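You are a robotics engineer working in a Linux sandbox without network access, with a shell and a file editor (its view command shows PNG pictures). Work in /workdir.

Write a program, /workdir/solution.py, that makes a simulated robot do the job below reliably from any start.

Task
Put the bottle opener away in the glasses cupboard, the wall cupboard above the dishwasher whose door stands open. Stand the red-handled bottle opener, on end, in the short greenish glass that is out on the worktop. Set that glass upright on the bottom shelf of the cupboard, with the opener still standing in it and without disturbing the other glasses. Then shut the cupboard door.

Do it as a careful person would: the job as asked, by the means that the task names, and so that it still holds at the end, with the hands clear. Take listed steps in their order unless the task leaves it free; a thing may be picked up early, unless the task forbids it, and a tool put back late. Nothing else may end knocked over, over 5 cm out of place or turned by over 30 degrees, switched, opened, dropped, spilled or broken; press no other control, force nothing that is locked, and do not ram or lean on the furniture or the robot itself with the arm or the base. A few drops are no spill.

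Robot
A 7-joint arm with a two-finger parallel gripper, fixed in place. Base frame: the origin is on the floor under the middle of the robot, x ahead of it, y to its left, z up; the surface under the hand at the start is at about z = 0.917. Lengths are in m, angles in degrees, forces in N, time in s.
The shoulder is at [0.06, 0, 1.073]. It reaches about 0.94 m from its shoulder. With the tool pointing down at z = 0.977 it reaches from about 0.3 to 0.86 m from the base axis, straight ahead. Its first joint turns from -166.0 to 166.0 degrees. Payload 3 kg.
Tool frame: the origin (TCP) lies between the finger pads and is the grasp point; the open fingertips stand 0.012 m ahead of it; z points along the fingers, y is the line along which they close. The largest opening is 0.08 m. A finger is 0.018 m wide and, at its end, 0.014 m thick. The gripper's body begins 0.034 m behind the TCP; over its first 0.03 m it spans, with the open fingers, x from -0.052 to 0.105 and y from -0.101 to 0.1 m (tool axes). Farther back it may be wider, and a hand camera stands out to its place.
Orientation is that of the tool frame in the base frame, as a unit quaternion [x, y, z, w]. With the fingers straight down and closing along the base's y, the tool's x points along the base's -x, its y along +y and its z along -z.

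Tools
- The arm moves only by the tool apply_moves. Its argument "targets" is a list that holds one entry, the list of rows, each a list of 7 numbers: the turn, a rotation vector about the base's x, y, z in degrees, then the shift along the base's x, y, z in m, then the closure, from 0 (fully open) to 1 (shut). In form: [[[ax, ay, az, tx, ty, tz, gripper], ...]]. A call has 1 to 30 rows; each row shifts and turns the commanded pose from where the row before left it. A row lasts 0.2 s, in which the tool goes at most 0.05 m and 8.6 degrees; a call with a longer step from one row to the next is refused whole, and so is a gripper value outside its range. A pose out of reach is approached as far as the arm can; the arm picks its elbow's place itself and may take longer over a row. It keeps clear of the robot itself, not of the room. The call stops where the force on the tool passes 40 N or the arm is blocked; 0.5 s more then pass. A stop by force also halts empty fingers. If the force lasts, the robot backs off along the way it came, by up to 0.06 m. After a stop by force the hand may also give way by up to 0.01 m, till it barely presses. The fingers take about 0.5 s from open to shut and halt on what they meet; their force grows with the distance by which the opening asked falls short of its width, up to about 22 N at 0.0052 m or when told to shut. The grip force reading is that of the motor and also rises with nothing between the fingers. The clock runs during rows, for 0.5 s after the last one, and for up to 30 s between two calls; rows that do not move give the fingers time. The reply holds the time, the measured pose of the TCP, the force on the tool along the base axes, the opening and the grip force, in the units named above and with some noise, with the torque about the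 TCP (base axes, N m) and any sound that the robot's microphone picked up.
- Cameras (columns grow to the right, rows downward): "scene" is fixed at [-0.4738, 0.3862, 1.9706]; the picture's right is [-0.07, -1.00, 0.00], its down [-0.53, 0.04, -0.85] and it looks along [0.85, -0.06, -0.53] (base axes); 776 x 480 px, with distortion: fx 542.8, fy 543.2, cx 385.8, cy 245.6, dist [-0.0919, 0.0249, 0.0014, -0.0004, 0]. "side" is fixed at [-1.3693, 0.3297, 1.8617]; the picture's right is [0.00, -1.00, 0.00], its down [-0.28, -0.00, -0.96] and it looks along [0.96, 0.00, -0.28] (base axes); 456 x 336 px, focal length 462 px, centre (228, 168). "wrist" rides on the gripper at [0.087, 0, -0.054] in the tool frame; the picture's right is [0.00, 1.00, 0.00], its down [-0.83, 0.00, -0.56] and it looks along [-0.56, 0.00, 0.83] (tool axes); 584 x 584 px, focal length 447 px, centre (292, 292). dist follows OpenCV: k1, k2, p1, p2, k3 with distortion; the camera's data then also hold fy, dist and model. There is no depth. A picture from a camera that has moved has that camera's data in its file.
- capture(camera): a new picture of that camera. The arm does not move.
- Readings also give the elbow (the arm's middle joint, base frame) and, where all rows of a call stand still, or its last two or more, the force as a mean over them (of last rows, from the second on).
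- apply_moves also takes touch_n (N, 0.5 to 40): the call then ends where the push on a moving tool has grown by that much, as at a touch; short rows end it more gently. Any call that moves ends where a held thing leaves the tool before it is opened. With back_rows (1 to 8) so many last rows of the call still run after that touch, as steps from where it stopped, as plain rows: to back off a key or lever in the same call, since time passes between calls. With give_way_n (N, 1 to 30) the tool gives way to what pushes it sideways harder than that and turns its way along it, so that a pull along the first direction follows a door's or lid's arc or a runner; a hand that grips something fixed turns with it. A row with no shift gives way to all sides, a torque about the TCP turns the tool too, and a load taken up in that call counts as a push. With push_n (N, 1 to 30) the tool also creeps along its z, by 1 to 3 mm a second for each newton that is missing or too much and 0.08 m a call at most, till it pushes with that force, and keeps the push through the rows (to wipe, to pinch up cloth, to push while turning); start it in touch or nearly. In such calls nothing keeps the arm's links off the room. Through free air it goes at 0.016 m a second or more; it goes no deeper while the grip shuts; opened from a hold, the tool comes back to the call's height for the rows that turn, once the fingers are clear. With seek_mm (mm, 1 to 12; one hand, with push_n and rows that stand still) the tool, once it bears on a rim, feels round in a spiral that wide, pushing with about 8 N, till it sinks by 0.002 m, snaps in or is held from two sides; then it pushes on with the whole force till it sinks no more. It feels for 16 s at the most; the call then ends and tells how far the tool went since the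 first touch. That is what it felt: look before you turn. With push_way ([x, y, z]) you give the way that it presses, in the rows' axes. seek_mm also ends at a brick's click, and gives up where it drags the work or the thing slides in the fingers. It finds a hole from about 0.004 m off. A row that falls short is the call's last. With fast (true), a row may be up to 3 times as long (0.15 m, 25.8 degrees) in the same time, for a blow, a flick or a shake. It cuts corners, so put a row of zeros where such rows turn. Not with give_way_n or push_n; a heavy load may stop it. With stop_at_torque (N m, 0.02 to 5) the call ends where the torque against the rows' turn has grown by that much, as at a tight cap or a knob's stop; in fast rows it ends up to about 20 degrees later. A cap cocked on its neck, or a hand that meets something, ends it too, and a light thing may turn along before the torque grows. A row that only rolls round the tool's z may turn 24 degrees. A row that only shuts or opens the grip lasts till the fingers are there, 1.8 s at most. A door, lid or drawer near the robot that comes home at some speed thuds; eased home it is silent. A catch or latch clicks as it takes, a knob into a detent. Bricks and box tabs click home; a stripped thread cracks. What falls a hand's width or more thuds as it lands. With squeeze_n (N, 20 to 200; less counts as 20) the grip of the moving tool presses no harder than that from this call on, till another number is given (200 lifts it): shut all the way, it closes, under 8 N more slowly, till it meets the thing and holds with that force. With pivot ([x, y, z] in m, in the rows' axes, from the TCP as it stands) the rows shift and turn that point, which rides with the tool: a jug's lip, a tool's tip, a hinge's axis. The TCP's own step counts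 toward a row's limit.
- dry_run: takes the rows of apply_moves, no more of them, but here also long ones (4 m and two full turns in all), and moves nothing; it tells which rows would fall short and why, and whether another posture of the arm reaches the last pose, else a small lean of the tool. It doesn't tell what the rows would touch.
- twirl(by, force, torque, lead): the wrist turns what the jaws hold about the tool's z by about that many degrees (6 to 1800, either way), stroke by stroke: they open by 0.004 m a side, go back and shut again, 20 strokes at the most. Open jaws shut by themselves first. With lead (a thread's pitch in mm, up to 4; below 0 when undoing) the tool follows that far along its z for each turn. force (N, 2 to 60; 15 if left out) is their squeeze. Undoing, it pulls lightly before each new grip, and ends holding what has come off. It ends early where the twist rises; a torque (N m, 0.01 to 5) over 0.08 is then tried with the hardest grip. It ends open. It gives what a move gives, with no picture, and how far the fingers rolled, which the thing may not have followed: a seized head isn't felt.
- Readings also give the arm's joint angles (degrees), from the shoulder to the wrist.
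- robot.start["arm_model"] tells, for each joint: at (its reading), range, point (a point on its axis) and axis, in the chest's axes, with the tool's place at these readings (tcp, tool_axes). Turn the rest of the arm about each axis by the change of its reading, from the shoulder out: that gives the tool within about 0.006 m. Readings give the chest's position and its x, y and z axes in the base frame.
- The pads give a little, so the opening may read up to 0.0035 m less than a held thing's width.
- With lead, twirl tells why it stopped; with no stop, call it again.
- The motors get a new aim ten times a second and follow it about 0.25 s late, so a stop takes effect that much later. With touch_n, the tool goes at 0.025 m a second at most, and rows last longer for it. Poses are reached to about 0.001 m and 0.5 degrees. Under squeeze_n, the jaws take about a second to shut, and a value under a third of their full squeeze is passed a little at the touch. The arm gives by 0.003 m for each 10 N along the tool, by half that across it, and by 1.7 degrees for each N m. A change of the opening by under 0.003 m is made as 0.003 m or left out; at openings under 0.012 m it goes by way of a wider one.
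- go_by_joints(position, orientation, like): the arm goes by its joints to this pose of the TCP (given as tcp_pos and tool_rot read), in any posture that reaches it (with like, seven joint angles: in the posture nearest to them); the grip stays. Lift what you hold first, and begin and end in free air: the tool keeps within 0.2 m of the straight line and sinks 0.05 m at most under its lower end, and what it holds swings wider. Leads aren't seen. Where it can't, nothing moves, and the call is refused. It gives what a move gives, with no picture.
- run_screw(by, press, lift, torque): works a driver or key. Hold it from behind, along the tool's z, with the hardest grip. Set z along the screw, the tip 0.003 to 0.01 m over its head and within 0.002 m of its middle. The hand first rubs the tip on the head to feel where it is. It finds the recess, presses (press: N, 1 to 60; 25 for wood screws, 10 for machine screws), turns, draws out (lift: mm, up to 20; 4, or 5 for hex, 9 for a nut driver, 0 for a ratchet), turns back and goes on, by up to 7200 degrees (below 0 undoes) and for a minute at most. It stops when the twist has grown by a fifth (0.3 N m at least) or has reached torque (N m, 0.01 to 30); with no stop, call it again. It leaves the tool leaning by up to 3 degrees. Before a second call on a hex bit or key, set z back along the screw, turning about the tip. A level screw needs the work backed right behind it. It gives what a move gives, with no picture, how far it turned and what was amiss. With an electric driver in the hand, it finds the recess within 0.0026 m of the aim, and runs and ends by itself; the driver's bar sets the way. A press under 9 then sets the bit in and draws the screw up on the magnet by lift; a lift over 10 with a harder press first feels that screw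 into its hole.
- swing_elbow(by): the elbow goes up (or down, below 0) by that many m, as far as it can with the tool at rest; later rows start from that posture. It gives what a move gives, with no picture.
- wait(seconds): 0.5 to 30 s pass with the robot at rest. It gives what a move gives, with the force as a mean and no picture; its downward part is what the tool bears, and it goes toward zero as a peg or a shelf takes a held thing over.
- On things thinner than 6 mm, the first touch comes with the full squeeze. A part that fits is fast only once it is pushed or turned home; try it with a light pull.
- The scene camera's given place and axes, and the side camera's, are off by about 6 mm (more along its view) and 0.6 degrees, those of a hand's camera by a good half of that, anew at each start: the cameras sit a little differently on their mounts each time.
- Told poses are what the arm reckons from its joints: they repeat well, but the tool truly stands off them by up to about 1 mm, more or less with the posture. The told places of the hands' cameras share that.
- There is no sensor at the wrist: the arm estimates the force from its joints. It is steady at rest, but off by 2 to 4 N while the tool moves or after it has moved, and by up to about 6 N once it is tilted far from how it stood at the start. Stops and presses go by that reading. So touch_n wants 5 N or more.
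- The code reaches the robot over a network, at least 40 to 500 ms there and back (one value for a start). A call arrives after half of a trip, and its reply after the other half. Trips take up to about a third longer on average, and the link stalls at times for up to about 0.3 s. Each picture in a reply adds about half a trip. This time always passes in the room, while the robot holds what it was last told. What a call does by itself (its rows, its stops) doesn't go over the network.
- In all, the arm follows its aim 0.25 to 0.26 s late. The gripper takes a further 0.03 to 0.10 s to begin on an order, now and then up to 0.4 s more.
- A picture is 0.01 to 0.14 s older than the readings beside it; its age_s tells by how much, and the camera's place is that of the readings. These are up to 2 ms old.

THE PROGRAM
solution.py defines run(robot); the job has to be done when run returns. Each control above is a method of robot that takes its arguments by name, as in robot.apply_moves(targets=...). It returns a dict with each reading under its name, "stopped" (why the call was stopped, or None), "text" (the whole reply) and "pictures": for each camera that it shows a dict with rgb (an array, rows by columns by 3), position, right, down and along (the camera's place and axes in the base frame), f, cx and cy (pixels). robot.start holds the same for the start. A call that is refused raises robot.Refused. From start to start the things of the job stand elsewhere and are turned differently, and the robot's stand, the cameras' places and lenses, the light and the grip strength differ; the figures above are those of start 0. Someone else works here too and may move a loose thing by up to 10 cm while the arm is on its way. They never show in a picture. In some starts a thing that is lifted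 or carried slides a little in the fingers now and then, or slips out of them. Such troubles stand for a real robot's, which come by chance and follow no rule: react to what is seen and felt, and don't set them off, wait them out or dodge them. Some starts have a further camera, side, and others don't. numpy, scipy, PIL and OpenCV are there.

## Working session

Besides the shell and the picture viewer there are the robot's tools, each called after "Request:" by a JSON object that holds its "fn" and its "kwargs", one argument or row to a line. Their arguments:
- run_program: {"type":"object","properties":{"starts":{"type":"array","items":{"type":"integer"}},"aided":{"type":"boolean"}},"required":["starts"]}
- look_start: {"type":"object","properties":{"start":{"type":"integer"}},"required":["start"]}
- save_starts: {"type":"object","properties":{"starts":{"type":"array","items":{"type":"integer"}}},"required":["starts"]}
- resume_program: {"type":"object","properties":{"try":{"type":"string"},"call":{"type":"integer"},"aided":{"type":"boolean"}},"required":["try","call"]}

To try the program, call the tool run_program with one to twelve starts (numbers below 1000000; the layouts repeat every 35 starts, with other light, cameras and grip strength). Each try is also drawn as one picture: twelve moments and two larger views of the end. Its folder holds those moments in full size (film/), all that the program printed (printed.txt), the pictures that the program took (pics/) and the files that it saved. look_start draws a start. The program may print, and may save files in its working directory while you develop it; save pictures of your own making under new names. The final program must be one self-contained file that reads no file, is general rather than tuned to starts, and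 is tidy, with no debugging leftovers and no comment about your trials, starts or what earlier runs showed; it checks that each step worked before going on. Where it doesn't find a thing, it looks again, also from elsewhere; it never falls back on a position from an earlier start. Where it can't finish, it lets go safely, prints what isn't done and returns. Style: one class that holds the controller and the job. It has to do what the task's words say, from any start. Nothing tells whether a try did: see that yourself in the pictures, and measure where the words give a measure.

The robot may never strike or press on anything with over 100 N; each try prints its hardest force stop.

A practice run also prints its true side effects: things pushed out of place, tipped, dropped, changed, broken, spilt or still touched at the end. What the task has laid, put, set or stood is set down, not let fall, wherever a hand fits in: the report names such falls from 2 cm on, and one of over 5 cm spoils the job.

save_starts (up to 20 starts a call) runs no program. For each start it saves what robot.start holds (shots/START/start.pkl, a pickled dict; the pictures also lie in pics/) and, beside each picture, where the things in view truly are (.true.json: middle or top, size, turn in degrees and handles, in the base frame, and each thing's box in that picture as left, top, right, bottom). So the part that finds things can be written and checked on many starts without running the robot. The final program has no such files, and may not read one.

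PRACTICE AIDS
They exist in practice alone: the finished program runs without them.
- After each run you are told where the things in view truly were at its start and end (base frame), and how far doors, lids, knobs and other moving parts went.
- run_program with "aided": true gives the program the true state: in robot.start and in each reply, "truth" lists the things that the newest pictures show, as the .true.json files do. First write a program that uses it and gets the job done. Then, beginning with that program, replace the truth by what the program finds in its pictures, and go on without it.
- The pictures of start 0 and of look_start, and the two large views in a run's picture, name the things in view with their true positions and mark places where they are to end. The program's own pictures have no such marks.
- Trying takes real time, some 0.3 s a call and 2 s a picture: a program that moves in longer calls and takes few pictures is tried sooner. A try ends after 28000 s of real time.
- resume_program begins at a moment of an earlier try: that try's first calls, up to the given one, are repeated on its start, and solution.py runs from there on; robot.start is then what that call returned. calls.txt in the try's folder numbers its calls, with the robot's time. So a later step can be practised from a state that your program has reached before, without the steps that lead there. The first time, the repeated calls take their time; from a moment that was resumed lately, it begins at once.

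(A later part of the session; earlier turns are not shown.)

```bash
cd /workdir && cat src/40_motion.py
```

```text
STAND = "stand the bottle opener in the green glass"
SHELVE = "set that glass on the bottom shelf"
SHUT = "shut the cupboard door"


class Setback(Exception):
    """A step did not go as planned."""


class Job:
    """The controller and the job."""

    def __init__(self, robot):
        self.robot = robot
        self.state = robot.start
        self.rng = np.random.default_rng(1)
        self.limits = np.array(robot.start["arm_model"]["range"]) + (5, -5)
        self.limits[3, 0] = 36  # the elbow is straight a little beyond this
        self.closure = 0.0
        self.margin = 0.07  # kept from everything on free moves
        self.base = np.eye(4)
        self.camera = np.linalg.inv(self.tool) @ camera_pose(robot.start["pictures"]["wrist"])
        self.door = None
        self.tumblers = None
        self.glass = None  # the middle of its foot
        self.lean = None  # the azimuth to which the opener leans in the glass
        self.opener = None  # its middle and the way to its head, as it lies
        self.grip = None  # the same in the tool frame, while it is held
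        self.way_back = None  # the postures by which the glass has come, while it is held
        self.undone = [STAND, SHELVE, SHUT]

    # ---- What the arm is like and what is in its way

    @property
    def posture(self):
        return np.array(self.state["joint angles"], float)

    @property
    def tool(self):
        pose = shifted(np.eye(4), self.state["tcp_pos"])
        pose[:3, :3] = Rotation.from_quat(self.state["tool_rot"]).as_matrix()
        return self.base @ pose

    @property
    def hand(self):
        """Balls round the fingers and the opener in them."""
        balls = finger_balls(self.state["width"])
        if self.grip:
            balls += [(*(self.grip[0] + along * self.grip[1]), r) for along, r in OPENER_BALLS]
        return balls

    def room(self, *left_out):
        """All solids but the named ones; "inside" is the space in the cupboard."""
        parts = {"door": boxes(DOOR_PARTS, door_pose(self.door)),
                 "inside": boxes([((SHELF_FRONT, 0.3, SHELF_RIGHT, 0, SHELF, 2.0), MIXED)]),
                 "tumblers": [cylinder(foot, TUMBLER_RADIUS, SHELF, SHELF + TUMBLER_HEIGHT)
                              for foot in self.tumblers or []]}
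        if self.glass is None:
            parts["glass"] = boxes([((-0.3, 0.3, -0.65, 0.0, WORKTOP, 1.06), MIXED)])
        else:
            level = self.glass[2]
            parts["glass"] = [cylinder(self.glass, GLASS_RADIUS, level, level + GLASS_HEIGHT)]
            if self.lean is not None:
                butt = self.glass + 0.038 * heading(self.lean)
                parts["glass"].append(cylinder(butt, 0.028, level + GLASS_HEIGHT, level + 0.15))
        if self.opener:
            pose = flat_pose(*self.opener[0][:2], azimuth_of(self.opener[1]))
            parts["opener"] = boxes([((-0.022, OPENER_TIP, -0.02, 0.02, WORKTOP, 0.933), MIXED)], pose)
        solids = FURNITURE_SOLIDS + boxes(ROBOT_STAND, self.base)
        return solids + [row for name in parts if name not in left_out for row in parts[name]]

    def clearance(self, postures, solids, extra):
        """The least gap of the arm, with extra balls on the tool, to the solids and to itself."""
        balls = LINK_BALLS[:-1] + (LINK_BALLS[-1] + extra,)
        link = np.repeat(np.arange(len(balls)), [len(group) for group in balls])
        middles, radii = place_balls(link_frames(self.base, postures), balls)
        gap = (distance_to(middles[:, link > 0], solids) - radii[link > 0]).min(1)
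        for far, near in ((link == 6, link < 4), ((link == 4) | (link == 5), link == 0)):
            apart = np.linalg.norm(middles[:, far, None] - middles[:, None, near], axis=-1)
            gap = np.minimum(gap, (apart - radii[far, None] - radii[near]).min((1, 2)) - 0.01)
        return gap

    def strain(self, postures, gap):
        """A cost for postures that are close to things, to the joints' ends or to full stretch."""
        spare = np.minimum(postures - self.limits[:, 0], self.limits[:, 1] - postures)
        return (np.where(gap > 0.004, (0.025 / np.maximum(gap, 0.004)) ** 2, np.inf)
                + ((np.maximum(18 - spare, 0) / 10) ** 2).sum(1))

    def solve(self, postures, goals, hold="pose", rounds=8):
        """Postures near the given ones that reach the goals, and which of them do.

        What is held to is the whole "pose", the place and the "tilt", or the "place" alone.
        """
        lever = 0.2
        weights = np.array({"pose": (1, 1, 1, lever, lever, lever),
                            "tilt": (1, 1, 1, lever, lever, 0), "place": (1, 1, 1, 0, 0, 0)}[hold])
        for done in range(rounds + 1):
            frames = link_frames(self.base, postures)
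            tool = frames[:, -1]
            if hold == "pose":
                turn = turn_between(tool, goals)
            else:
                turn = np.cross((tool[:, :3, :3] @ goals[..., 2, :3, None])[..., 0], UP)
            error = np.c_[goals[..., :3, 3] - tool[:, :3, 3], turn] * weights
            if done == rounds:
                return postures, np.linalg.norm(error, axis=1) < 0.001
            axes = frames[:, :, :3, 2] * JOINT_SIGN[:, None]
            sweep = np.cross(axes, tool[:, None, :3, 3] - frames[:, :, :3, 3])
            jacobian = np.concatenate([sweep, axes], -1) * weights
            normal = np.swapaxes(jacobian, 1, 2) @ jacobian + 1e-4 * np.eye(6)
            step = np.degrees(jacobian @ np.linalg.solve(normal, error[..., None]))[..., 0]
            step /= np.maximum(np.abs(step).max(1, keepdims=True) / 35, 1)
            postures = np.clip(postures + step, *self.limits.T)

    def postures_for(self, goals, hold="pose", count=6000):
        """Many postures for the goals, each with the number of its goal."""
        which = np.arange(count) % len(goals)
        seeds = self.rng.uniform(*self.limits.T, (count, 7))
        near = self.rng.random(count) < 0.5
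        seeds[near, :4] = self.posture[:4] + self.rng.normal(0, 20, (near.sum(), 4))
        postures, reached = self.solve(seeds, goals[which], hold, 25)
        return postures[reached], which[reached]

    def travel(self, a, b):
        return np.linalg.norm((a - b) * JOINT_WEIGHT, axis=-1)

    def choose(self, legs, costs, what):
        """The best postures from which to run through the legs, and the goal of each.

        A leg is (poses, solids, extra balls), with one pose for each of the costs.
        """
        first, which = self.postures_for(legs[0][0])
        postures, cost = first, costs[which] + self.travel(first, self.posture) / 40
        for poses, solids, extra in legs:
            before = postures
            if len(before):
                postures, reached = self.solve(before, poses[which])
                cost = cost + self.strain(postures, self.clearance(postures, solids, extra))
                cost += (self.travel(before, postures) / 30) ** 2
                keep = reached & np.isfinite(cost)
                first, postures, which, cost = first[keep], postures[keep], which[keep], cost[keep]
        if not len(first):
            raise Setback(f"the arm cannot reach {what}")
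        best = np.argsort(cost)[:8]
        best = best[cost[best] < cost[best[0]] + 3]
        return first[best], which[best]

    def trace(self, postures, which, cost, stations, hold, count=900):
        """Smooth paths of postures through the stations, with the goal and the cost of each.

        A station is (poses, gap): one pose for each goal, and a function that gives the
        clearance of postures there. The freedom that is left is searched by random drift.
        """
        paths, drift = postures[:, None], np.zeros_like(postures)
        for poses, gap in stations:
            alive = np.argsort(cost)[:np.isfinite(cost).sum()]
            if not len(alive):
                break
            pick = alive[(self.rng.random(count) ** 2 * len(alive)).astype(int)]
            paths, which, cost = paths[pick], which[pick], cost[pick]
            drift = 0.7 * drift[pick] + self.rng.normal(0, 4.5, (count, 7)) / JOINT_WEIGHT
            postures, reached = self.solve(paths[:, -1] + drift, poses[which], hold)
            step = self.travel(postures, paths[:, -1])
            cost = cost + self.strain(postures, gap(postures)) / 2 + (step / 25) ** 2
            cost[~reached | (step > 40)] = np.inf
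            paths = np.concatenate([paths, postures[:, None]], 1)
        alive = np.isfinite(cost)
        if not alive.any():
            raise Setback("the arm finds no way through")
        return paths[alive], which[alive], cost[alive]

    def route(self, goals):
        """A clear way by straight joint moves to one of the postures, and which one that is."""
        solids, extra = self.room(), self.hand
        ends = np.vstack([self.posture, goals])
        end_gaps = self.clearance(ends, solids, extra) - 0.004

        def clear(a, b):
            line = np.linspace(a, b, int(self.travel(a, b) / 2.5) + 2)
            need = (end_gaps + 0.0005 * self.travel(line[:, None], ends)).min(1)
            return (self.clearance(line, solids, extra) > np.minimum(need, self.margin)).all()

        for number, goal in enumerate(goals):
            if clear(ends[0], goal):
                return [goal], number
        ways = [self.grow_trees(ends, clear) for _ in range(3)]
        ways = [self.shorten(way, clear) for way in ways if way]
        if not ways:
            raise Setback("the arm finds no clear way")
        way = min(ways, key=lambda w: self.travel(np.array(w[1:]), np.array(w[:-1])).sum())
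        return way[1:], int(self.travel(goals, way[-1]).argmin())

    def grow_trees(self, ends, clear):
        """RRT-Connect from the first of the ends to any of the others."""
        trees = [[[ends[0]]], [[goal] for goal in ends[1:]]]  # a node is its way from the root

        def extend(tree, target):
            way = tree[self.travel(np.array([w[-1] for w in tree]), target).argmin()]
            share = min(1, 30 / (self.travel(way[-1], target) + 1e-9))
            step = way[-1] + (target - way[-1]) * share
            if not clear(way[-1], step):
                return None, False
            tree.append(way + [step])
            return tree[-1], share == 1

        for turn in range(1500):
            centre = ends[0] + (ends[1] - ends[0]) * self.rng.random()
            target = np.clip(self.rng.normal(centre, 30 + turn / 10), *self.limits.T)
            way, other, joined = extend(trees[turn % 2], target)[0], True, False
            while way and other and not joined:
                other, joined = extend(trees[1 - turn % 2], way[-1])
            if joined:
                return (way + other[-2::-1])[::-1 if turn % 2 else 1]
        return None

    def shorten(self, way, clear):
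        for _ in range(40):
            if len(way) < 3:
                break
            i, j = sorted(self.rng.choice(len(way) - 1, 2, replace=False))
            a, b = (way[k] + (way[k + 1] - way[k]) * self.rng.random() for k in (i, j))
            if clear(a, b):
                way = way[:i + 1] + [a, b] + way[j + 1:]
        kept, i = way[:1], 0
        while i < len(way) - 1:
            i = next(j for j in range(len(way) - 1, i, -1) if j == i + 1 or clear(way[i], way[j]))
            kept.append(way[i])
        return kept

    # ---- Moving

    def command(self, name, **arguments):
        try:
            self.state = getattr(self.robot, name)(**arguments)
        except self.robot.Refused as refusal:
            raise Setback(f"{name} was refused: {refusal}") from None
        return self.state["stopped"]

    def follow(self, way):
        """Go through the postures by short joint moves."""
        for goal in way:
            start = self.posture
            pieces = int(np.abs((goal - start) * JOINT_WEIGHT).max() / 32) + 1
            for posture in np.linspace(start, goal, pieces + 1)[1:]:
                pose = link_frames(np.eye(4), posture)[0, -1]
                stopped = self.command(
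                    "go_by_joints", position=pose[:3, 3].tolist(), like=posture.tolist(),
                    orientation=Rotation.from_matrix(pose[:3, :3]).as_quat().tolist())
                if stopped:
                    raise Setback(f"the move was stopped: {stopped}")

    def go(self, legs, costs, what):
        """Go to the beginning of the best set of legs; returns its number."""
        postures, which = self.choose(legs, costs, what)
        way, number = self.route(postures)
        self.follow(way)
        return which[number]

    def glide(self, goal, pace=0.015, touch=None):
        """Move the tool straight to a pose; with touch, tells whether it met something."""
        to_base = self.base[:3, :3].T
        shift = to_base @ (goal[:3, 3] - self.tool[:3, 3])
        turn = to_base @ np.degrees(turn_between(self.tool, goal))
        count = min(int(max(np.linalg.norm(shift) / pace, np.linalg.norm(turn) / 4)) + 1, 30)
        rows = [[*turn / count, *shift / count, self.closure]] * count
        options = {"touch_n": touch} if touch else {}
        stopped = self.command("apply_moves", targets=[np.array(rows).tolist()], **options)
        if stopped and not touch:
            raise Setback(f"the move was stopped: {stopped}")
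        return bool(stopped)

    def creep(self, goal):
        """Glide slowly to a pose, where nothing should be in the way."""
        for _ in range(3):
            if not self.glide(goal, 0.004, touch=7):
                return
        raise Setback("something is in the hand's way")

    def set_fingers(self, *closures):
        """Take the fingers through the closures, a row for each; returns their opening."""
        self.closure = closures[-1]
        self.command("apply_moves", targets=[[[0] * 6 + [float(c)] for c in closures]])
        return self.state["width"]

    def set_down(self, pose):
        """Lower what is held till it rests; tells whether it does so at about that pose."""
        for _ in range(3):
            if not self.glide(shifted(pose, -0.007 * UP), 0.003, touch=6):
                return False
            if self.tool[2, 3] < pose[2, 3] + 0.004:
                break
        return self.tool[2, 3] < pose[2, 3] + 0.018

    def release(self):
        """Open the fingers, slowly at first."""
        held = 1 - self.state["width"] / 0.08
        if self.set_fingers(*np.maximum(held - np.array([0, 0.05, 0.1, 0.2, 0.4, 1, 1]), 0)) < 0.075:
            raise Setback("the fingers do not open")
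        self.grip = self.way_back = None

    def draw_back(self, distance, rise):
        """Take the hand back from where its fingers point, and up."""
        self.glide(shifted(self.tool, rise * UP - distance * self.tool[:3, 2] * (1, 1, 0)), 0.01)

    # ---- Looking

    def picture(self):
        """A picture of the hand camera, with the camera's place in the kitchen."""
        picture = self.robot.capture(camera="wrist")["pictures"]["wrist"]
        return seen_from(self.tool @ self.camera, picture)

    def look_at(self, point, distance, dips, azimuths=range(0, 360, 15)):
        """A picture of a point from about that far, looking down by one of the dips."""
        azimuth, dip, roll, scale = grid(azimuths, dips, range(0, 360, 30), (1, 0.85, 1.2))
        views = aim(point, azimuth, dip) @ flat_pose(0, 0, roll)
        views = shifted(views, -views[:, :3, 2] * (distance * scale)[:, None])
        self.go([(views @ np.linalg.inv(self.camera), self.room(), self.hand)],
                np.abs(dip - dips[0]) / 10 + (scale != 1), "a place to look from")
        return self.picture()

    def look_round(self, near):
        """Pictures of the worktop with the spot that each shows, first where a thing last was."""
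        spots = [place(x, y, WORKTOP) for x, y in LOOKOUTS]
        if near is not None:
            yield self.picture(), near
            self.draw_back(0.04, np.clip(1.1 - self.tool[2, 3], 0, 0.12))
            spots.insert(0, near)
        for dips, spot in product(((75, 60), (50, 40)), spots):
            with suppress(Setback):
                yield self.look_at(spot, 0.36, dips), spot
```

```bash
cd /workdir && cat src/45_find.py src/50_job.py
```

```text
    def calibrate_camera(self):
        """Correct the hand camera's told place by where it sees the open fingers."""
        picture = self.robot.start["pictures"]["wrist"]
        for _ in range(3):
            seen = seen_from(self.camera, picture)
            off, score = search(lambda *v: edge_score(seen, PAD_EDGES, shifted(np.eye(4), place(*v))),
                                (0.015,) * 3, 25)
            if score > 2.4:
                self.camera = shifted(self.camera, -off)
                return
            self.set_fingers(0, 0, 0)
            picture = self.picture()
        raise Setback("the hand camera does not show the fingers")

    def find_kitchen_roughly(self):
        """Fit the furniture to the pictures of all cameras, to a few centimetres."""
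        pictures, shots = self.robot.start["pictures"], []
        for _ in range(4):
            frames = link_frames(np.eye(4), self.posture)
            middles, radii = place_balls(frames, LINK_BALLS[:-1] + (LINK_BALLS[-1] + self.hand,))
            shots += [(picture, (middles[0], radii + 0.005)) for picture in pictures.values()]
            (*stand, door), score = fit_kitchen(shots)
            if score > 0.18:
                self.base, self.door = flat_pose(*stand), door
                return
            self.glide(self.tool @ flat_pose(0, 0, 35))
            pictures = {name: self.robot.capture(camera=name)["pictures"][name] for name in pictures}
        raise Setback("the cupboard is not to be seen")

    def survey(self):
        """Fit the kitchen to a few millimetres, and find the door and the glasses on the shelf."""
        pictures = []
        for distance in (0.38, 0.3, 0.45):
            pictures += [self.look_at((0.03, -0.46, 1.38), distance, (28, 22, 34), (0, 10, 20, 30)),
                         self.look_at(place(*LOOKOUTS[0], WORKTOP), distance + 0.04, (75, 60))]

            def errors(x, y, yaw):
                return flat_pose(x, y - 0.45, yaw) @ flat_pose(0, 0.45, 0)

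            error, score = search(
                lambda *v: sum(edge_score(p, KITCHEN_EDGES, errors(*v)) for p in pictures),
                (0.06, 0.06, 6), 27)
            mend = np.linalg.inv(errors(*error))
            sides = sum(edge_score(p, KITCHEN_EDGES[1:3], errors(*error)[None])[0] for p in pictures)
            if score > 2 and sides > 0.3:
                break
        else:
            raise Setback("the cupboard's edges are not to be seen")
        self.base, self.margin = mend @ self.base, 0.03
        self.find_door((0, 15, -15), range(60, 135, 15))
        picture = self.look_at((0.1, -0.38, 1.45), 0.3, (30, 24, 36), (0, 10, 20, 30))
        rims = find_rims(picture, place(0.15, -0.3, SHELF + TUMBLER_HEIGHT), 0.27, TUMBLER_RADIUS, 0.3)
        self.tumblers = [rim for score, rim in rims if score > 0.22 and 0.045 < rim[0] < 0.26]

    def find_door(self, dips, azimuths):
        """Measure the door's angle, looking at its free edge from one of those directions."""
        angles = np.arange(-3, 108, 0.25)
        for distance in (0.33, 0.42, 0.26):
            corner = apply(door_pose(self.door), (0, -0.5, 1.42))
            picture = self.look_at(corner, distance, dips, azimuths)
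            scores = edge_score(picture, DOOR_EDGES, door_pose(angles))
            if scores.max() > 0.55:
                self.door = angles[scores.argmax()]
                return
        raise Setback("the cupboard door is not to be seen")

    def see_glass(self, picture, near, span):
        """Tell whether the glass stands within a span of a spot; note it, and the opener in it."""
        for score, rim in find_rims(picture, near + GLASS_HEIGHT * UP, span, GLASS_RADIUS - 0.001, 0.6):
            needed = 0.22 if span < 0.03 else 0.33
            if score > needed and rim[0] > -0.29 and distance_to(rim - 0.03 * UP, FURNITURE_SOLIDS) > 0.02:
                self.glass = rim - GLASS_HEIGHT * UP
                match, lean = (0, None) if self.grip else find_standing_opener(picture, self.glass)
                self.lean = lean if match > 0.7 else None
                return True
        return False

    def find_glass(self):
        for picture, spot in self.look_round(self.glass):
            if self.see_glass(picture, spot, 0.3):
                return
            self.glass = None
        raise Setback("the green glass is not to be seen standing on the worktop")

    def find_opener(self):
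        near = self.opener[0] if self.opener else self.glass
        for picture, _ in self.look_round(near):
            match, *opener = find_lying_opener(picture)
            if match > 0.75:
                self.opener = opener
                return
        raise Setback("the bottle opener is not to be seen lying on the worktop")

    def check_grip(self):
        """See how the opener sits between the fingers."""
        match, *grip = find_held_opener(seen_from(self.camera, self.picture()), *self.grip)
        if match < 0.6 or not 0.008 < self.state["width"] < 0.03:
            raise Setback("the opener is not held as it should be")
        self.grip = grip

    def home_in(self, plan, find, what):
        """Go to a thing and look again, till it is where it was planned for; returns the poses."""
        for _ in range(4):
            number = self.go(*plan(), what)
            find()
            poses = [leg[0][number] for leg in plan()[0]]
            if alike(self.tool, poses[0], 0.02, 10):
                return poses
        raise Setback(f"{what} does not stay in its place")

    # ---- The opener

    def pick_opener(self):
        """Take the opener near its butt; where there is no room for that, move it first."""
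        along, flip, slant, roll = grid((0, 0.025, 0.05), (0, 180), (20, 12, 4, -3, -18), (0, -12, 12))
        awkward = (along > 0) | (flip > 0) | (slant < -3)

        def plan():
            middle, way = self.opener
            grasps = aim(middle + along[:, None] * way + 0.005 * UP, azimuth_of(-way) + flip,
                         90 + slant, roll)
            return ([(shifted(grasps, 0.065 * UP), self.room(), finger_balls(0.08)),
                     (grasps, self.room("opener"), [])],
                    (20 - slant) / 4 + np.abs(roll) / 4 + 30 * awkward)

        self.find_opener()
        hover, grasp = self.home_in(plan, self.find_opener, "the opener")
        self.set_fingers(0.36)
        self.glide(shifted(grasp, 0.05 * UP))
        self.creep(shifted(grasp, 0.008 * UP))
        if self.glide(grasp, 0.002, touch=6):
            self.glide(shifted(self.tool, 0.002 * UP))
        if not 0.008 < self.set_fingers(0.5, 0.6, 0.7, 0.8, 1, 1, 1) < 0.03:
            raise Setback("the fingers missed the opener")
        middle, way = self.opener
        to_tool = np.linalg.inv(self.tool)
        self.grip = apply(to_tool, middle) * (1, 0, 1), unit(to_tool[:3, :3] @ way * (1, 0, 1))
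        self.opener = None
        self.glide(shifted(grasp, 0.085 * UP), 0.008)

    def lay_opener(self):
        """Lay the opener down on a free part of the worktop."""
        middle, way = self.grip
        x, y, azimuth = grid((-0.14, -0.04), (-0.45, -0.35, -0.25, -0.15), range(0, 360, 30))
        downs = aim(place(x, y, OPENER_AXIS), azimuth, 90 - np.degrees(np.arctan(way[2] / way[0])))
        downs = shifted(downs, -downs[:, :3, :3] @ middle)
        room = distance_to(place(x, y, WORKTOP + 0.05), self.room("opener")[len(FURNITURE):])
        number = self.go([(shifted(downs, 0.06 * UP), self.room(), self.hand), (downs, self.room(), [])],
                         np.maximum(0.2 - room, 0) * 100, "a free part of the worktop")
        self.glide(shifted(downs[number], 0.03 * UP))
        if not self.set_down(downs[number]):
            self.set_down(shifted(self.tool, -0.02 * UP))
        self.opener = apply(self.tool, middle), self.tool[:3, :3] @ way
        self.set_fingers(0.7, 0.6, 0.5, 0.36)
        self.glide(shifted(self.tool, 0.03 * UP))
        self.release()
        self.draw_back(0, 0.04)

    def stand_opener(self):
        """Lower the opener head first into the glass, leaning away from the hand, and let go."""
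        carry = azimuth_of(self.plan_carry()[0][:3, 2])
        azimuth, lean = grid(range(-100, 101, 10), (13, 20))
        back = -heading(azimuth)

        def plan():
            middle, way = self.grip
            tips = self.glass + GLASS_FLOOR * UP + back * lean[:, None] * 0.0005
            downs = aim(tips, azimuth, np.degrees(np.arctan2(way[2], -way[0])) + lean)
            downs = shifted(downs, -downs[:, :3, :3] @ (middle + OPENER_TIP * way))
            overs = shifted(downs, (GLASS_HEIGHT + 0.015) * UP)
            return ([(shifted(overs, 0.115 * back), self.room(), self.hand),
                     (overs, self.room("glass"), self.hand), (downs, self.room(), []),
                     (shifted(downs, 0.07 * back + 0.04 * UP), self.room(), [])],
                    np.abs(wrap(azimuth - carry)) / 25 + (lean - 13) / 3)

        def look():
            self.check_grip()
            self.find_glass()

        _, over, down, away = self.home_in(plan, look, "the glass")
        self.glide(over)
        self.glide(shifted(down, 0.07 * UP))
        if not self.set_down(down):
            self.glide(over)
            raise Setback("the opener did not come to rest in the glass")
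        self.release()
        self.glide(away, 0.01)

    # ---- The glass

    def plan_carry(self):
        """The glass's grasp, the postures from before it to over the shelf, and its pose there."""
        x, y, azimuth, pitch = grid((0.092, 0.082, 0.068, 0.055, 0.045, 0.037),
                                    np.arange(-0.47, -0.385, 0.01), (-10, 0, 10, 20, 30), (8, 14, 20, 26))
        room, fingers = self.room("inside", "glass", "opener"), finger_balls(0.066)
        spots = side_grasp(place(x, y, SHELF), azimuth, pitch)
        overs = shifted(spots, LIFT * UP)
        postures, which = self.postures_for(overs, count=9000)
        downs, reached = self.solve(postures, spots[which])
        cost = self.strain(downs, self.clearance(downs, room, finger_balls(0.08)))
        cost += self.strain(postures, self.clearance(postures, room, []))
        cost += ((0.092 - x) / 0.002 + np.abs(y + 0.45) / 0.005 + np.abs(pitch - 14) / 6)[which]
        taken = distance_to(place(x, y, SHELF + 0.07), room) < GLASS_RADIUS + 0.015
        cost[~reached | taken[which] & (x[which] > 0.06)] = np.inf

        fronts = shifted(overs, -heading(azimuth) * ((x + 0.12) / np.cos(np.radians(azimuth)))[:, None])
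        lows = aim(place(-0.125, self.rng.uniform(-0.55, -0.35, len(x)), 1.06), azimuth, pitch)
        lifts = aim(self.glass + (GRIP_HEIGHT + 0.035) * UP, azimuth, pitch)
        poses = [pose for a, b, count in ((overs, fronts, 4), (fronts, lows, 5), (lows, lifts, 4))
                 for pose in np.linspace(a, b, count + 1)[1:]] + [shifted(lifts, -0.035 * UP)]
        stations = [(pose, lambda q: self.clearance(q, room, fingers)) for pose in poses]
        paths, which, cost = self.trace(postures, which, cost, stations, "tilt")

        grasps = link_frames(self.base, paths[:, -1])[:, -1]
        azimuths = azimuth_of(grasps[:, :3, 2])
        hovers, reached = self.solve(paths[:, -1], shifted(grasps, 0.03 * UP - 0.09 * heading(azimuths)))
        cost += self.strain(hovers, self.clearance(hovers, room, finger_balls(0.08)))
        cost += (self.travel(hovers, paths[:, -1]) / 30) ** 2 + np.where(reached, 0, np.inf)
        if self.lean is not None:
            cost += (np.maximum(np.abs(wrap(azimuths - self.lean)) - 60, 0) / 15) ** 2
        best = cost.argmin()
        if not np.isfinite(cost[best]):
            raise Setback("the arm cannot reach the glass")
        return grasps[best], np.vstack([hovers[best], paths[best, -2::-1]]), spots[which[best]]

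    def shelve_glass(self):
        """Take the glass from the side, carry it upright to the shelf and set it down."""
        for _ in range(4):
            grasp, way, spot = self.plan_carry()
            planned = self.glass
            self.follow(self.route(way[:1])[0])
            self.find_glass()
            if self.lean is None:
                raise Setback("the opener is not in the glass")
            if (np.linalg.norm(self.glass - planned) < 0.02
                    and self.travel(self.posture, way[0]) < 20):
                break
        else:
            raise Setback("the glass does not stay in its place")
        self.take_glass(azimuth_of(grasp[:3, 2]), np.degrees(np.arcsin(-grasp[2, 2])))
        foot = apply(np.linalg.inv(self.tool), self.glass)
        self.glide(shifted(self.tool, 0.035 * UP), 0.007)
        self.glass = None
        for number, posture in enumerate(way[2:], 2):
            self.way_back.append(self.posture)
            self.follow([posture])
            if self.state["width"] < 0.05:
                raise Setback("the glass slipped out of the fingers")
            if number == len(way) - 5:
                self.check_glass(foot)
        if not self.set_down(spot):
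            raise Setback("the glass did not come to rest on the shelf")
        self.glass = place(*apply(self.tool, foot)[:2], SHELF)
        self.release()
        self.draw_back(0.06, 0.004)
        self.draw_back(0.08, 0.02)

    def take_glass(self, azimuth, pitch):
        grasp = side_grasp(self.glass, azimuth, pitch)
        self.glide(shifted(grasp, -0.06 * heading(azimuth)), 0.01)
        for _ in range(3):
            self.glide(grasp, 0.006)
            if not self.see_glass(self.picture(), self.glass, 0.02):
                raise Setback("the glass is not between the fingers")
            grasp = side_grasp(self.glass, azimuth, pitch)
            if alike(self.tool, grasp, 0.0035, 3):
                break
        if not 0.06 < self.set_fingers(0.08, 0.16, 0.24, 0.32, 0.5, 1, 1) < 0.075:
            raise Setback("the fingers missed the glass")
        self.way_back = []

    def check_glass(self, foot):
        """Make sure that the glass has not slid far in the fingers and still holds the opener."""
        picture, foot = self.picture(), apply(self.tool, foot)
        feet = [foot - sag * UP for sag in np.arange(0, 0.025, 0.002)]
        score, rim = max((find_rims(picture, f + GLASS_HEIGHT * UP, 0.008, GLASS_RADIUS - 0.001, 0.4)[0]
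                          for f in feet), key=lambda found: found[0])
        seen = rim - GLASS_HEIGHT * UP
        if score < 0.15 or foot[2] - seen[2] > LIFT / 2:
            raise Setback("the glass has slid in the fingers")
        if find_standing_opener(picture, seen)[0] < 0.55:
            raise Setback("the opener is no longer in the glass")

    def return_glass(self):
        """Take the glass back the way it came and set it down on the worktop."""
        while self.way_back:
            self.follow(self.way_back[-1:])
            self.way_back.pop()
        self.set_down(shifted(self.tool, (WORKTOP + GRIP_HEIGHT - self.tool[2, 3]) * UP))
        self.glass = place(*self.tool[:2, 3], WORKTOP)
        self.release()
        self.draw_back(0.09, 0.01)

    def check_shelf(self):
        """Make sure that the glass stands on the shelf with the opener in it."""
        picture = self.picture()
        for dips in ((30, 22), (38, 30), None):
            if self.see_glass(picture, self.glass, 0.05) and self.lean is not None:
                return
            if dips:
                picture = self.look_at(self.glass + GLASS_HEIGHT * UP, 0.26, dips, range(-20, 31, 10))
        raise Setback("the glass is not to be seen on the shelf with the opener in it")

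    def push_glass_in(self):
        """Slide the glass farther in with the fingertips, which reach farther than the grip."""
        depth, height, pitch = grid((0.092, 0.084, 0.077), (0.024, 0.03, 0.036), (8, 14, 20, 26))
        ends = aim(place(depth - 0.045, self.glass[1], SHELF + height), 0, pitch)
        starts = shifted(ends, place(self.glass[0] - depth - 0.02, 0, 0))
        room = self.room("inside", "glass")
        self.set_fingers(1)
        number = self.go([(shifted(starts, (-0.05, 0, 0.02)), self.room(), self.hand),
                          (starts, room, self.hand), (ends, room, self.hand)],
                         (0.092 - depth) / 0.003 + height / 0.004, "the glass on the shelf")
        self.glide(starts[number])
        self.glide(ends[number], 0.003, touch=10)
        self.glass = place(depth[number], *self.glass[1:])
        self.draw_back(0.11, 0.03)

    # ---- The door

    def push_door(self, force):
        """Push the door to with the shut fingertips near its handle, easing it home."""
        self.set_fingers(1)
        radius, height = grid((0.36, 0.42, 0.47), (1.368, 1.39))
        rest = self.room("door")

        def station(angle, off=0.016):
            door = boxes(DOOR_PARTS, door_pose(angle))
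            points = apply(door_pose(angle), place(DOOR_FACE - off, -radius, height))
            return shifted(np.eye(4), points), lambda q: np.minimum(
                self.clearance(q, rest, self.hand) + 0.003, self.clearance(q, door, []) + 0.01)

        postures, which = self.postures_for(station(self.door, 0.056)[0], "place")
        cost = self.strain(postures, self.clearance(postures, self.room(), self.hand))
        cost += (0.47 - radius[which]) / 0.02 + self.travel(postures, self.posture) / 60
        angles = np.linspace(max(self.door, 1), 0, int(max(self.door, 1) / 5) + 2)
        paths, _, cost = self.trace(postures, which, cost, [station(a) for a in angles], "place", 1500)
        path = paths[cost.argmin()]
        self.follow(self.route(path[:1])[0])
        try:
            for self.door, posture in zip(angles, path[1:]):
                if self.door > 14:
                    self.follow([posture])
                elif self.glide(link_frames(self.base, posture)[0, -1], 0.004, touch=force):
                    break
            else:
                self.glide(shifted(self.tool, (0.018, 0, 0)), 0.003, touch=force)
        finally:
            self.glide(shifted(self.tool, -0.06 * heading(-self.door)))

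    def shut_door(self):
        for force in (12, 22, 32):
            self.push_door(force)
            self.find_door((0, 15, -15), (-30, -20, -40))
            if self.door < 1.2:
                return
        raise Setback("the door does not stay shut")

    # ---- The whole job

    def go_on(self):
        """Do what is left to do."""
        if self.door is None:
            self.calibrate_camera()
            self.find_kitchen_roughly()
        if self.tumblers is None:
            self.survey()
        if self.glass is None or self.glass[2] < SHELF:
            self.find_glass()
            while self.lean is None:
                self.undone = [STAND, SHELVE, SHUT]
                if not self.grip:
                    self.pick_opener()
                self.stand_opener()
                self.find_glass()
                if self.lean is None:
                    raise Setback("the opener does not stand in the glass")
            self.undone = [SHELVE, SHUT]
            self.shelve_glass()
        if SHELVE in self.undone:
            self.check_shelf()
            if self.glass[0] < 0.074:
                self.push_glass_in()
                self.check_shelf()
            self.undone = [SHUT]
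        self.shut_door()
        self.undone = []

    def let_go(self):
        """Put down whatever is held, and take the open hand away from it."""
        if self.grip and self.state["width"] > 0.008:
            self.lay_opener()
        elif self.way_back is not None and self.state["width"] > 0.05:
            self.return_glass()
        elif self.closure:
            self.release()

    def work(self):
        for _ in range(8):
            try:
                self.go_on()
                print("Done: the glass stands in the shut cupboard with the opener in it.")
                return
            except Setback as trouble:
                print(f"Setback: {trouble}.")
            try:
                self.let_go()
            except Setback as trouble:
                print(f"Setback: {trouble}.")
        print("Not done:", "; ".join(self.undone) + ".")


def run(robot):
    Job(robot).work()
```

```bash
cd /workdir && cat t_plan.py devlog.py vlog.py pr.sh t_edges.py t_track.py showlog.py src/90_exp.py; ls; ls runs
```

```text
import sys;sys.path.insert(0,'/workdir')
import mock,numpy as np,devlog,time,inspect,truth,glob,json
np.set_printoptions(precision=3,suppress=True,linewidth=200)
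S=mock.load()
class M(S.Job):
    def setup(s,start,seed):
        t=truth.things(start);s.TB=devlog.truth_frame(t);K=lambda p:S.apply(s.TB,p);s.notes=[]
        c=K(t['bottle opener']['centre']);w=S.unit((c-K(t['bottle opener']['handles'][0]))*(1,1,0));g=K(t['green glass']['centre'])
        if seed:
            r=np.random.default_rng(seed*100+start)
            while True:
                c2,g2=[p+S.heading(r.uniform(0,360))*r.uniform(0,.1) for p in (c,g)];w=S.heading(r.uniform(0,360))
                L=c2+np.linspace(-.07,.07,9)[:,None]*w
                if np.linalg.norm((L-g2)[:,:2],axis=1).min()>.07 and L[:,0].min()>-.28 and L[:,1].min()>-.6 and g2[0]>-.25 and -.56<g2[1]<-.06 and np.linalg.norm(g2[:2]-(.127,-.018))>.15: break
            c,g=c2,g2
        s.O=[S.place(*(c-w*.048)[:2],S.OPENER_AXIS),w];s.G=S.place(*g[:2],S.WORKTOP);s.L=None;s.D=62.
        s.T=[K(x['centre']) for f in glob.glob(f'shots/{start}/pics/*.true.json') for x in json.load(open(f))['things'] if x['name']=='water glass']
    def calibrate_camera(s): pass
    def find_kitchen_roughly(s): s.base=s.TB;s.door=62.
    def picture(s): return None
    def see_glass(s,p,near,span):
        if s.glass is not None and s.glass[2]>1.2: s.G=s.glass
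        s.glass=s.G;s.lean=s.L;return True
    def find_opener(s): s.opener=s.O
    def check_grip(s): pass
    def check_glass(s,f): pass
    def set_fingers(s,*c):
        who=inspect.stack()[1].function
        s.robot.floor={'pick_opener':.021,'take_glass':.067}.get(who,0) if c[-1]==1 else 0
        return super().set_fingers(*c)
    def set_down(s,pose): s.glide(pose,.003);return True
    def creep(s,g): s.glide(g)
    def glide(s,g,pace=.015,touch=None): return super().glide(g,pace)
    def lay_opener(s): super().lay_opener();s.O=s.opener;s.notes.append('LAID')
    def release(s):
        if inspect.stack()[1].function=='stand_opener':
            s.L=S.azimuth_of(s.tool[:3,2]);s.notes.append('lean %.0f pitch %.0f'%(s.L,np.degrees(np.arcsin(-s.tool[2,2]))))
        super().release()
    def push_glass_in(s): super().push_glass_in();s.notes.append('PUSHED to %.3f'%s.glass[0])
    def push_door(s,f): super().push_door(f);s.D=0.
    def take_glass(s,a,p): super().take_glass(a,p);s.notes.append('grasp %.0f %.0f'%(a,p))
    def check_shelf(s): s.notes.append('at %s'%s.glass[:2]);super().check_shelf()
    def follow(s,way):
        for g in way:
            s.path+=s.travel(g,s.posture);super().follow([g])
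for a in sys.argv[1:]:
    seed,start=([0]+[int(x) for x in a.split(':')])[-2:]
    m=mock.Mock(S,start);t=time.time();j=M(m);j.setup(start,seed);j.path=0
    S.search=lambda *a:(np.zeros(3),9)
    S.edge_score=lambda p,e,poses:np.ones(1) if len(poses)==1 else 1-np.abs(np.arange(-3,108,.25)-j.D)
    S.find_rims=lambda *a:[(1,p) for p in j.T]
    S.print=lambda *a:j.notes.append(' '.join(a)[:50] if not a[0].startswith('Done') else 'ok')
    j.work();print(a,'calls',m.calls,'path %.0f'%j.path,'t %.0f'%(time.time()-t),' | '.join(j.notes),flush=True)
import pickle,time,numpy as np
def truth_frame(t):
    dr=t['glasses cupboard door']; p=np.array(dr['pivot'][:2]); c=np.array(dr['centre'][:2])
    a=np.degrees(np.arctan2(*(c-p)[::-1]))-np.degrees(np.arctan2(0.611-0.753,0.278-0.533))-(62-dr['now'])
    yaw=np.radians(round(((a+180)%360-180)/5)*5)
    T=np.eye(4);T[:2,:2]=[[np.cos(yaw),-np.sin(yaw)],[np.sin(yaw),np.cos(yaw)]];T[:2,3]=p
    return np.linalg.inv(T)
class Logged:
    def __init__(s,robot):
        s.r=robot;s.start=robot.start;s.Refused=robot.Refused;s.things={};s.log=[];s.n=0;s.note('start',{},robot.start);s.t=time.time()
    def note(s,name,a,r):
        tr=r.get('truth') or []
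        if isinstance(tr,dict): tr=tr.get('things',tr)
        for x in tr:
            if x['name']=='green glass' and x['centre'][2]>1.7: continue
            o=s.things.get(x['name'])
            if o and x['name'] in('bottle opener','green glass','glasses cupboard door') and (np.abs(np.subtract(o['centre'],x['centre'])).max()>0.002 or abs((o.get('tilt') or 0)-(x.get('tilt') or 0))>1) and (not .01<r.get('width',0)<.075 or x['name']=='green glass' and (r.get('width',1)<.03 or abs(o['tilt']-x['tilt'])>1)) and name!='capture':
                print('   truth',s.n,x['name'],x['centre'],'tilt',x.get('tilt'),'yaw',x.get('yaw'),x.get('now',''))
            s.things[x['name']]=x
        s.log.append((s.n,name,a,r))
    def __getattr__(s,name):
        def f(**a):
            s.n+=1
            try: r=getattr(s.r,name)(**a)
            except s.Refused as e:
                print('  call',s.n,name,'REFUSED',np.round(a.get('like',0)));s.log.append((s.n,name,a,{'pictures':{},'refused':str(e)}));raise
            if name!='capture' and name!='dry_run':
                like=a.get('like'); dev=np.abs(np.subtract(like,r['joint angles'])).max() if like else 0
                snd=[l for l in r['text'].split('\n') if 'sound' in l or 'hear' in l]
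                if r['stopped'] or dev>12 or snd or np.abs(r['force']).max()>8: print('  call',s.n,name,'t',r['time'],'stopped',r['stopped'],'dev %.1f'%dev,'F',r['force'],'w',r['width'],snd)
            if name=='capture' and 'tag' in s.__dict__: r['tag']=s.tag()
            s.note(name,a,r);return r
        return f
    def save(s):
        print('real time %.0f'%(time.time()-s.t));pickle.dump(s.log,open('log.pkl','wb'))

def instrument(G):
    """run() that logs all calls and prints what the vision finds beside the truth"""
    np.set_printoptions(precision=4,suppress=True,linewidth=200)
    Job=G['Job'];apply=G['apply'];unit=G['unit'];az=G['azimuth_of'];wrap=G['wrap']
    def run(robot):
        import inspect
        robot=Logged(robot);aided='glasses cupboard door' in robot.things
        TB=truth_frame(robot.things) if aided else None
        job=Job(robot);mm=lambda v:(np.array(v)*1000).round(1)
        def tk(p): return apply(job.base,p)
        def opener():
            t=robot.things['bottle opener'];c=tk(t['centre']);w=unit(c-tk(t['handles'][0]));return c-w*.048,w
        def spy(name,show):
            f=G[name]
            def g(*a,**k):
                r=f(*a,**k)
                try: print('   ',robot.n,name,show(r,*a))
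                except Exception as e: print('   ',robot.n,name,'?',repr(e))
                return r
            G[name]=g
        def rims(r,pic,middle,span,*a):
            s=[round(float(x[0]),2) for x in r[:3 if middle[2]!=1.364+.095 else 8]]
            if abs(middle[2]-1.459)<1e-6: return [(round(float(a),2),*b[:2].round(3).tolist()) for a,b in r[:7]]
            return (s,r[0][1].round(3),mm(r[0][1]-tk(robot.things['green glass']['centre'])-(0,0,.04)) if aided else '')
        def lying(r,*a):
            if not aided or r[1] is None: return r
            o,w=opener();return round(r[0],2),mm(r[1]-o),round(float(wrap(az(r[2])-az(w))),1)
        def held(r,pic,m0,w0):
            if r[1] is None: return r
            ang=lambda w:round(float(np.degrees(np.arctan2(w[2],-w[0]))),1);out=[round(r[0],2),'was',mm(m0),ang(w0),'now',mm(r[1]),ang(r[2])]
            if aided: o,w=opener();I=np.linalg.inv(job.tool);out+=['true',mm(apply(I,o)),ang(I[:3,:3]@w)]
            return out
        spy('find_rims',rims);spy('find_lying_opener',lying);spy('find_held_opener',held)
        spy('find_standing_opener',lambda r,*a:(round(r[0],2),r[1],round(float(az(-opener()[1]))) if aided else ''))
        spy('search',lambda r,*a:r);spy('fit_kitchen',lambda r,*a:r)
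        def trace(name,after=None):
            f=getattr(job,name)
            def g(*a,**k):
                if not after: print('>',robot.n,name,'t',job.state['time'])
                r=f(*a,**k)
                if after: print('<',robot.n,name,after(r,*a))
                return r
            setattr(job,name,g)
        def frame(*a):
            if not aided: return job.base[:2,3],az(job.base[:3,0]),job.door
            E=job.base@np.linalg.inv(TB);return 'err at shelf',mm(apply(E,(.05,-.45,0))-(.05,-.45,0))[:2],'yaw',az(E[:3,0]).round(2),'door',job.door
        for n in 'pick_opener lay_opener stand_opener shelve_glass return_glass check_shelf push_glass_in push_door let_go'.split(): trace(n)
        trace('survey',frame);trace('find_kitchen_roughly',frame)
        trace('find_door',lambda *a:(job.door,robot.things['glasses cupboard door']['now'] if aided else ''))
        trace('set_down',lambda r,p:(r,mm(job.tool[:3,3]-p[:3,3])))
        trace('plan_carry',lambda r:('az',az(r[0][:3,2]).round(),'spot',r[2][:3,3].round(3),az(r[2][:3,2]).round(),'pitch',np.degrees(np.arcsin(-r[2][2,2])).round()))
        robot.tag=lambda:'/'.join(f.function for f in inspect.stack()[2:8] if f.function in dir(Job) and f.function not in('picture','work','go_on'))
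        try: job.work()
        finally: robot.save()
    return run
"""pictures of a logged run, in the true kitchen frame with calibrated mount"""
import sys;sys.path.insert(0,'/workdir')
import mock,numpy as np,pickle,devlog,cv2,glob
from scipy.spatial.transform import Rotation
from mont import mont
np.set_printoptions(precision=4,suppress=True,linewidth=200)
S=mock.load()
def tool(d):
    T=S.shifted(np.eye(4),d['tcp_pos']);T[:3,:3]=Rotation.from_quat(d['tool_rot']).as_matrix();return T
class Run:
    def __init__(s,run):
        if not isinstance(run,str) or run.isdigit(): run=glob.glob('/workdir/runs/%03d_*'%int(run))[0]
        s.name=run;L=pickle.load(open(run+'/log.pkl','rb'));d=L[0][3];p=d['pictures']['wrist']
        cam=np.linalg.inv(tool(d))@S.camera_pose(p);p=S.seen_from(cam,p)
        off,s.cal=S.search(lambda *v:S.edge_score(p,S.PAD_EDGES,S.shifted(np.eye(4),S.place(*v))),(.014,)*3,23)
        s.cam=S.shifted(cam,-off);s.off=off;th={};s.pics={};s.truth={};s.tool={};s.state={};s.tags={};s.tumblers=[]
        for n,name,a,r in L:
            for x in r.get('truth') or []:
                if x['name']=='green glass' and x['centre'][2]>1.7: continue
                th[x['name']]=x
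                if x['name']=='water glass' and not any(np.linalg.norm(np.subtract(x['centre'],t))<.02 for t in s.tumblers): s.tumblers.append(x['centre'])
            if n==0: s.base=devlog.truth_frame(th)
            if 'tcp_pos' in r: d=r
            if 'wrist' in r['pictures']:
                s.tool[n]=s.base@tool(d);s.pics[n]=S.seen_from(s.tool[n]@s.cam,r['pictures']['wrist']);s.truth[n]=dict(th);s.state[n]=d;s.tags[n]=r.get('tag')
        s.tumblers=S.apply(s.base,s.tumblers)
    def glass(s,n): return S.apply(s.base,s.truth[n]['green glass']['centre'])
    def opener(s,n):
        t=s.truth[n]['bottle opener'];c=S.apply(s.base,t['centre']);h=S.apply(s.base,t['handles'][0]);w=S.unit(c-h);return c-w*.048,w
    def tagged(s,t): return [n for n in s.pics if s.tags[n]==t]
def draw(pic,points,im=None,col=(0,255,0)):
    im=pic['rgb'].copy() if im is None else im
    for u in S.project(pic,np.reshape(points,(-1,3))): cv2.circle(im,tuple(int(v) for v in np.round(u)),1,col,-1)
    return im
def edge_points(E,pose=np.eye(4)): return S.apply(pose,np.vstack([np.linspace(a,b,20) for a,b,_,_ in E]))
sed 's/np\.float[0-9]*(\([^)]*\))/\1/g; s/array(\(\[[^]]*\]\))/\1/g; s/np\.\(True\|False\)_/\1/g; s/; the commanded pose.*got//; s/the force on the tool changed by as much as was asked/touch/; s/tilt None yaw None//' $1/printed.txt | cut -c1-${2:-190}
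"""offset of each model edge that fits best, per picture"""
from vlog import *
def offs(pic,e,way,pose=np.eye(4),span=.04):
    d=np.arange(-span,span,.0005);sc=S.edge_score(pic,[e],pose@S.shifted(np.eye(4),d[:,None]*way));return d[sc.argmax()],sc.max()
if __name__=='__main__':
  ways=np.array([(1,0,0),(0,1,0),(0,1,0),(1,0,0),(1,0,0)],float)
  res=[[] for _ in ways]
  for r in sys.argv[1:]:
    R=Run(r)
    for n in list(R.pics)[1:7]:
        o=[offs(R.pics[n],e,w) for e,w in zip(S.KITCHEN_EDGES,ways)]
        print(r,n,' | '.join('%5.1f %.2f'%(a*1000,b) if b>.25 else ' '*10 for a,b in o))
        for k,(a,b) in enumerate(o):
            if b>.3: res[k].append(a*1000)
  print([np.median(x).round(1) if x else None for x in res])
from t_dens import *
np.set_printoptions(precision=0,linewidth=220)
def moves(run):
    L=pickle.load(open(run+'/log.pkl','rb'));prev=None
    for n,name,a,r in L:
        if name=='apply_moves' and 'joint angles' in r: yield n,prev,a,r
        if 'joint angles' in r: prev=r
def track(q,T,rows):
    qs=[q]
    for r in rows:
        T=T.copy();T[:3,:3]=Rotation.from_rotvec(np.radians(r[:3])).as_matrix()@T[:3,:3];T[:3,3]+=r[3:6]
        q=j.solve(q[None],T[None],rounds=4)[0][0];qs.append(q)
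    return np.array(qs),T
if __name__=='__main__':
  E=[]
  for n,p,a,r in moves(sys.argv[1]):
    q0=np.array(p['joint angles']);g=np.array(r['joint angles']);qs,T=track(q0,tool(p),a['targets'][0]);q=qs[-1]
    v,s=null(q);e=(g-q)@v;pl=(a['plan']-q)@v if 'plan' in a else 0
    de=np.linalg.norm(np.diff(S.link_frames(np.eye(4),np.array([q,g]))[:,3,:3,3],axis=0));pe=np.linalg.norm(tool(r)[:3,3]-T[:3,3])
    smin=min(null(x)[1] for x in qs);E.append((abs(e),de))
    if abs(e)>4 or pe>.004 or r['stopped']: print(n,q0,'->',q,'got',g,'e %.1f plan %.1f elbow %.3f pos %.3f smin %.3f'%(e,pl,de,pe,smin),'dt/row %.2f'%((r['time']-p['time'])/len(qs)),(r['stopped'] or '')[:80])
  np.set_printoptions(precision=3);print(np.quantile(E,[.5,.8,.9,.95,.99],axis=0))
import pickle,sys,cv2,numpy as np
from mont import mont
def pics(run):
    L=pickle.load(open(f'{run}/log.pkl','rb'));out=[]
    for n,name,a,r in L:
        if name=='capture': out.append((n,list(r['pictures'].values())[0]))
    return out
if __name__=='__main__':
    run=sys.argv[1];sel=[int(x) for x in sys.argv[4:]]
    ims=[]
    for n,p in pics(run):
        if sel and n not in sel: continue
        im=p['rgb'].copy();cv2.putText(im,str(n),(5,30),0,1,(255,255,0),2);ims.append(im)
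    mont(ims,int(sys.argv[2]),'v/log.png',float(sys.argv[3]))


import sys; sys.path.insert(0, '/workdir')
import devlog, pickle
def run(robot):
    np.set_printoptions(precision=1,suppress=True,linewidth=200)
    robot=devlog.Logged(robot);j=Job(robot);j.base=devlog.truth_frame(robot.things);j.door=62;j.margin=.04
    rng=np.random.default_rng(5);furn=[r for r in j.room() if abs(r[0]-apply(j.base,(-.1,.1,0))[0])>.15 or abs(r[1]-apply(j.base,(-.1,.1,0))[1])>.15]
    def gj(q):
        n=int(np.abs((q-j.posture)*JOINT_WEIGHT).max()/3)+2
        P=link_frames(np.eye(4),np.linspace(j.posture,q,n+1))[:,-1]
        rows=np.c_[np.degrees(turn_between(P[:-1],P[1:])),np.diff(P[:,:3,3],axis=0),np.zeros(n)]
        try: j.command("apply_moves",targets=[rows.tolist()])
        except Setback as e: print(e)
        robot.log[-1][2]['plan']=q
    try:
        j.follow(j.route(np.array([[-70,-10,-10,110,-20,80,-60.]]))[0])
        for k in range(260):
            if k%6==0: aimq=rng.uniform((-130,-60,-80,40,-150,0,-200),(-20,60,80,150,150,160,114))
            for t in range(300):
                d=(aimq-j.posture)*(t<100)+rng.normal(0,15+t/3,7);d*=min(1,32/np.abs(d*JOINT_WEIGHT).max());q=np.clip(j.posture+d,*j.limits.T)
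                line=np.linspace(j.posture,q,8)[2:];T=link_frames(np.eye(4),q)[0,-1]
                if .93<T[2,3]<1.62 and np.hypot(T[0,3]-.06,T[1,3])>.25 and T[2,2]<.1 and j.clearance(line,j.room(),j.hand).min()>.025 and j.clearance(line,furn,j.hand).min()>.025 and distance_to(link_frames(j.base,q)[0,:,:3,3],furn).min()>.2: break
            else: print('stuck',k);q=j.posture+np.clip(np.array([-70,-10,-10,110,-20,80,-60.])-j.posture,-15,15)
            gj(q)
    finally: robot.save()
__pycache__
build.sh
devlog.py
mock.py
mont.py
pics
pr.sh
runs
shots
showlog.py
solution.py
src
start0
sub.py
summ.py
t_dens.py
t_dev.py
t_edges.py
t_fid.py
t_loc.py
t_plan.py
t_track.py
truth.py
v
vlog.py
wire.py
003_start9
004_start9
005_start9
006_start9
007_start26
007_start6
007_start7
008_start7
009_start7
010_start7
011_start7
```

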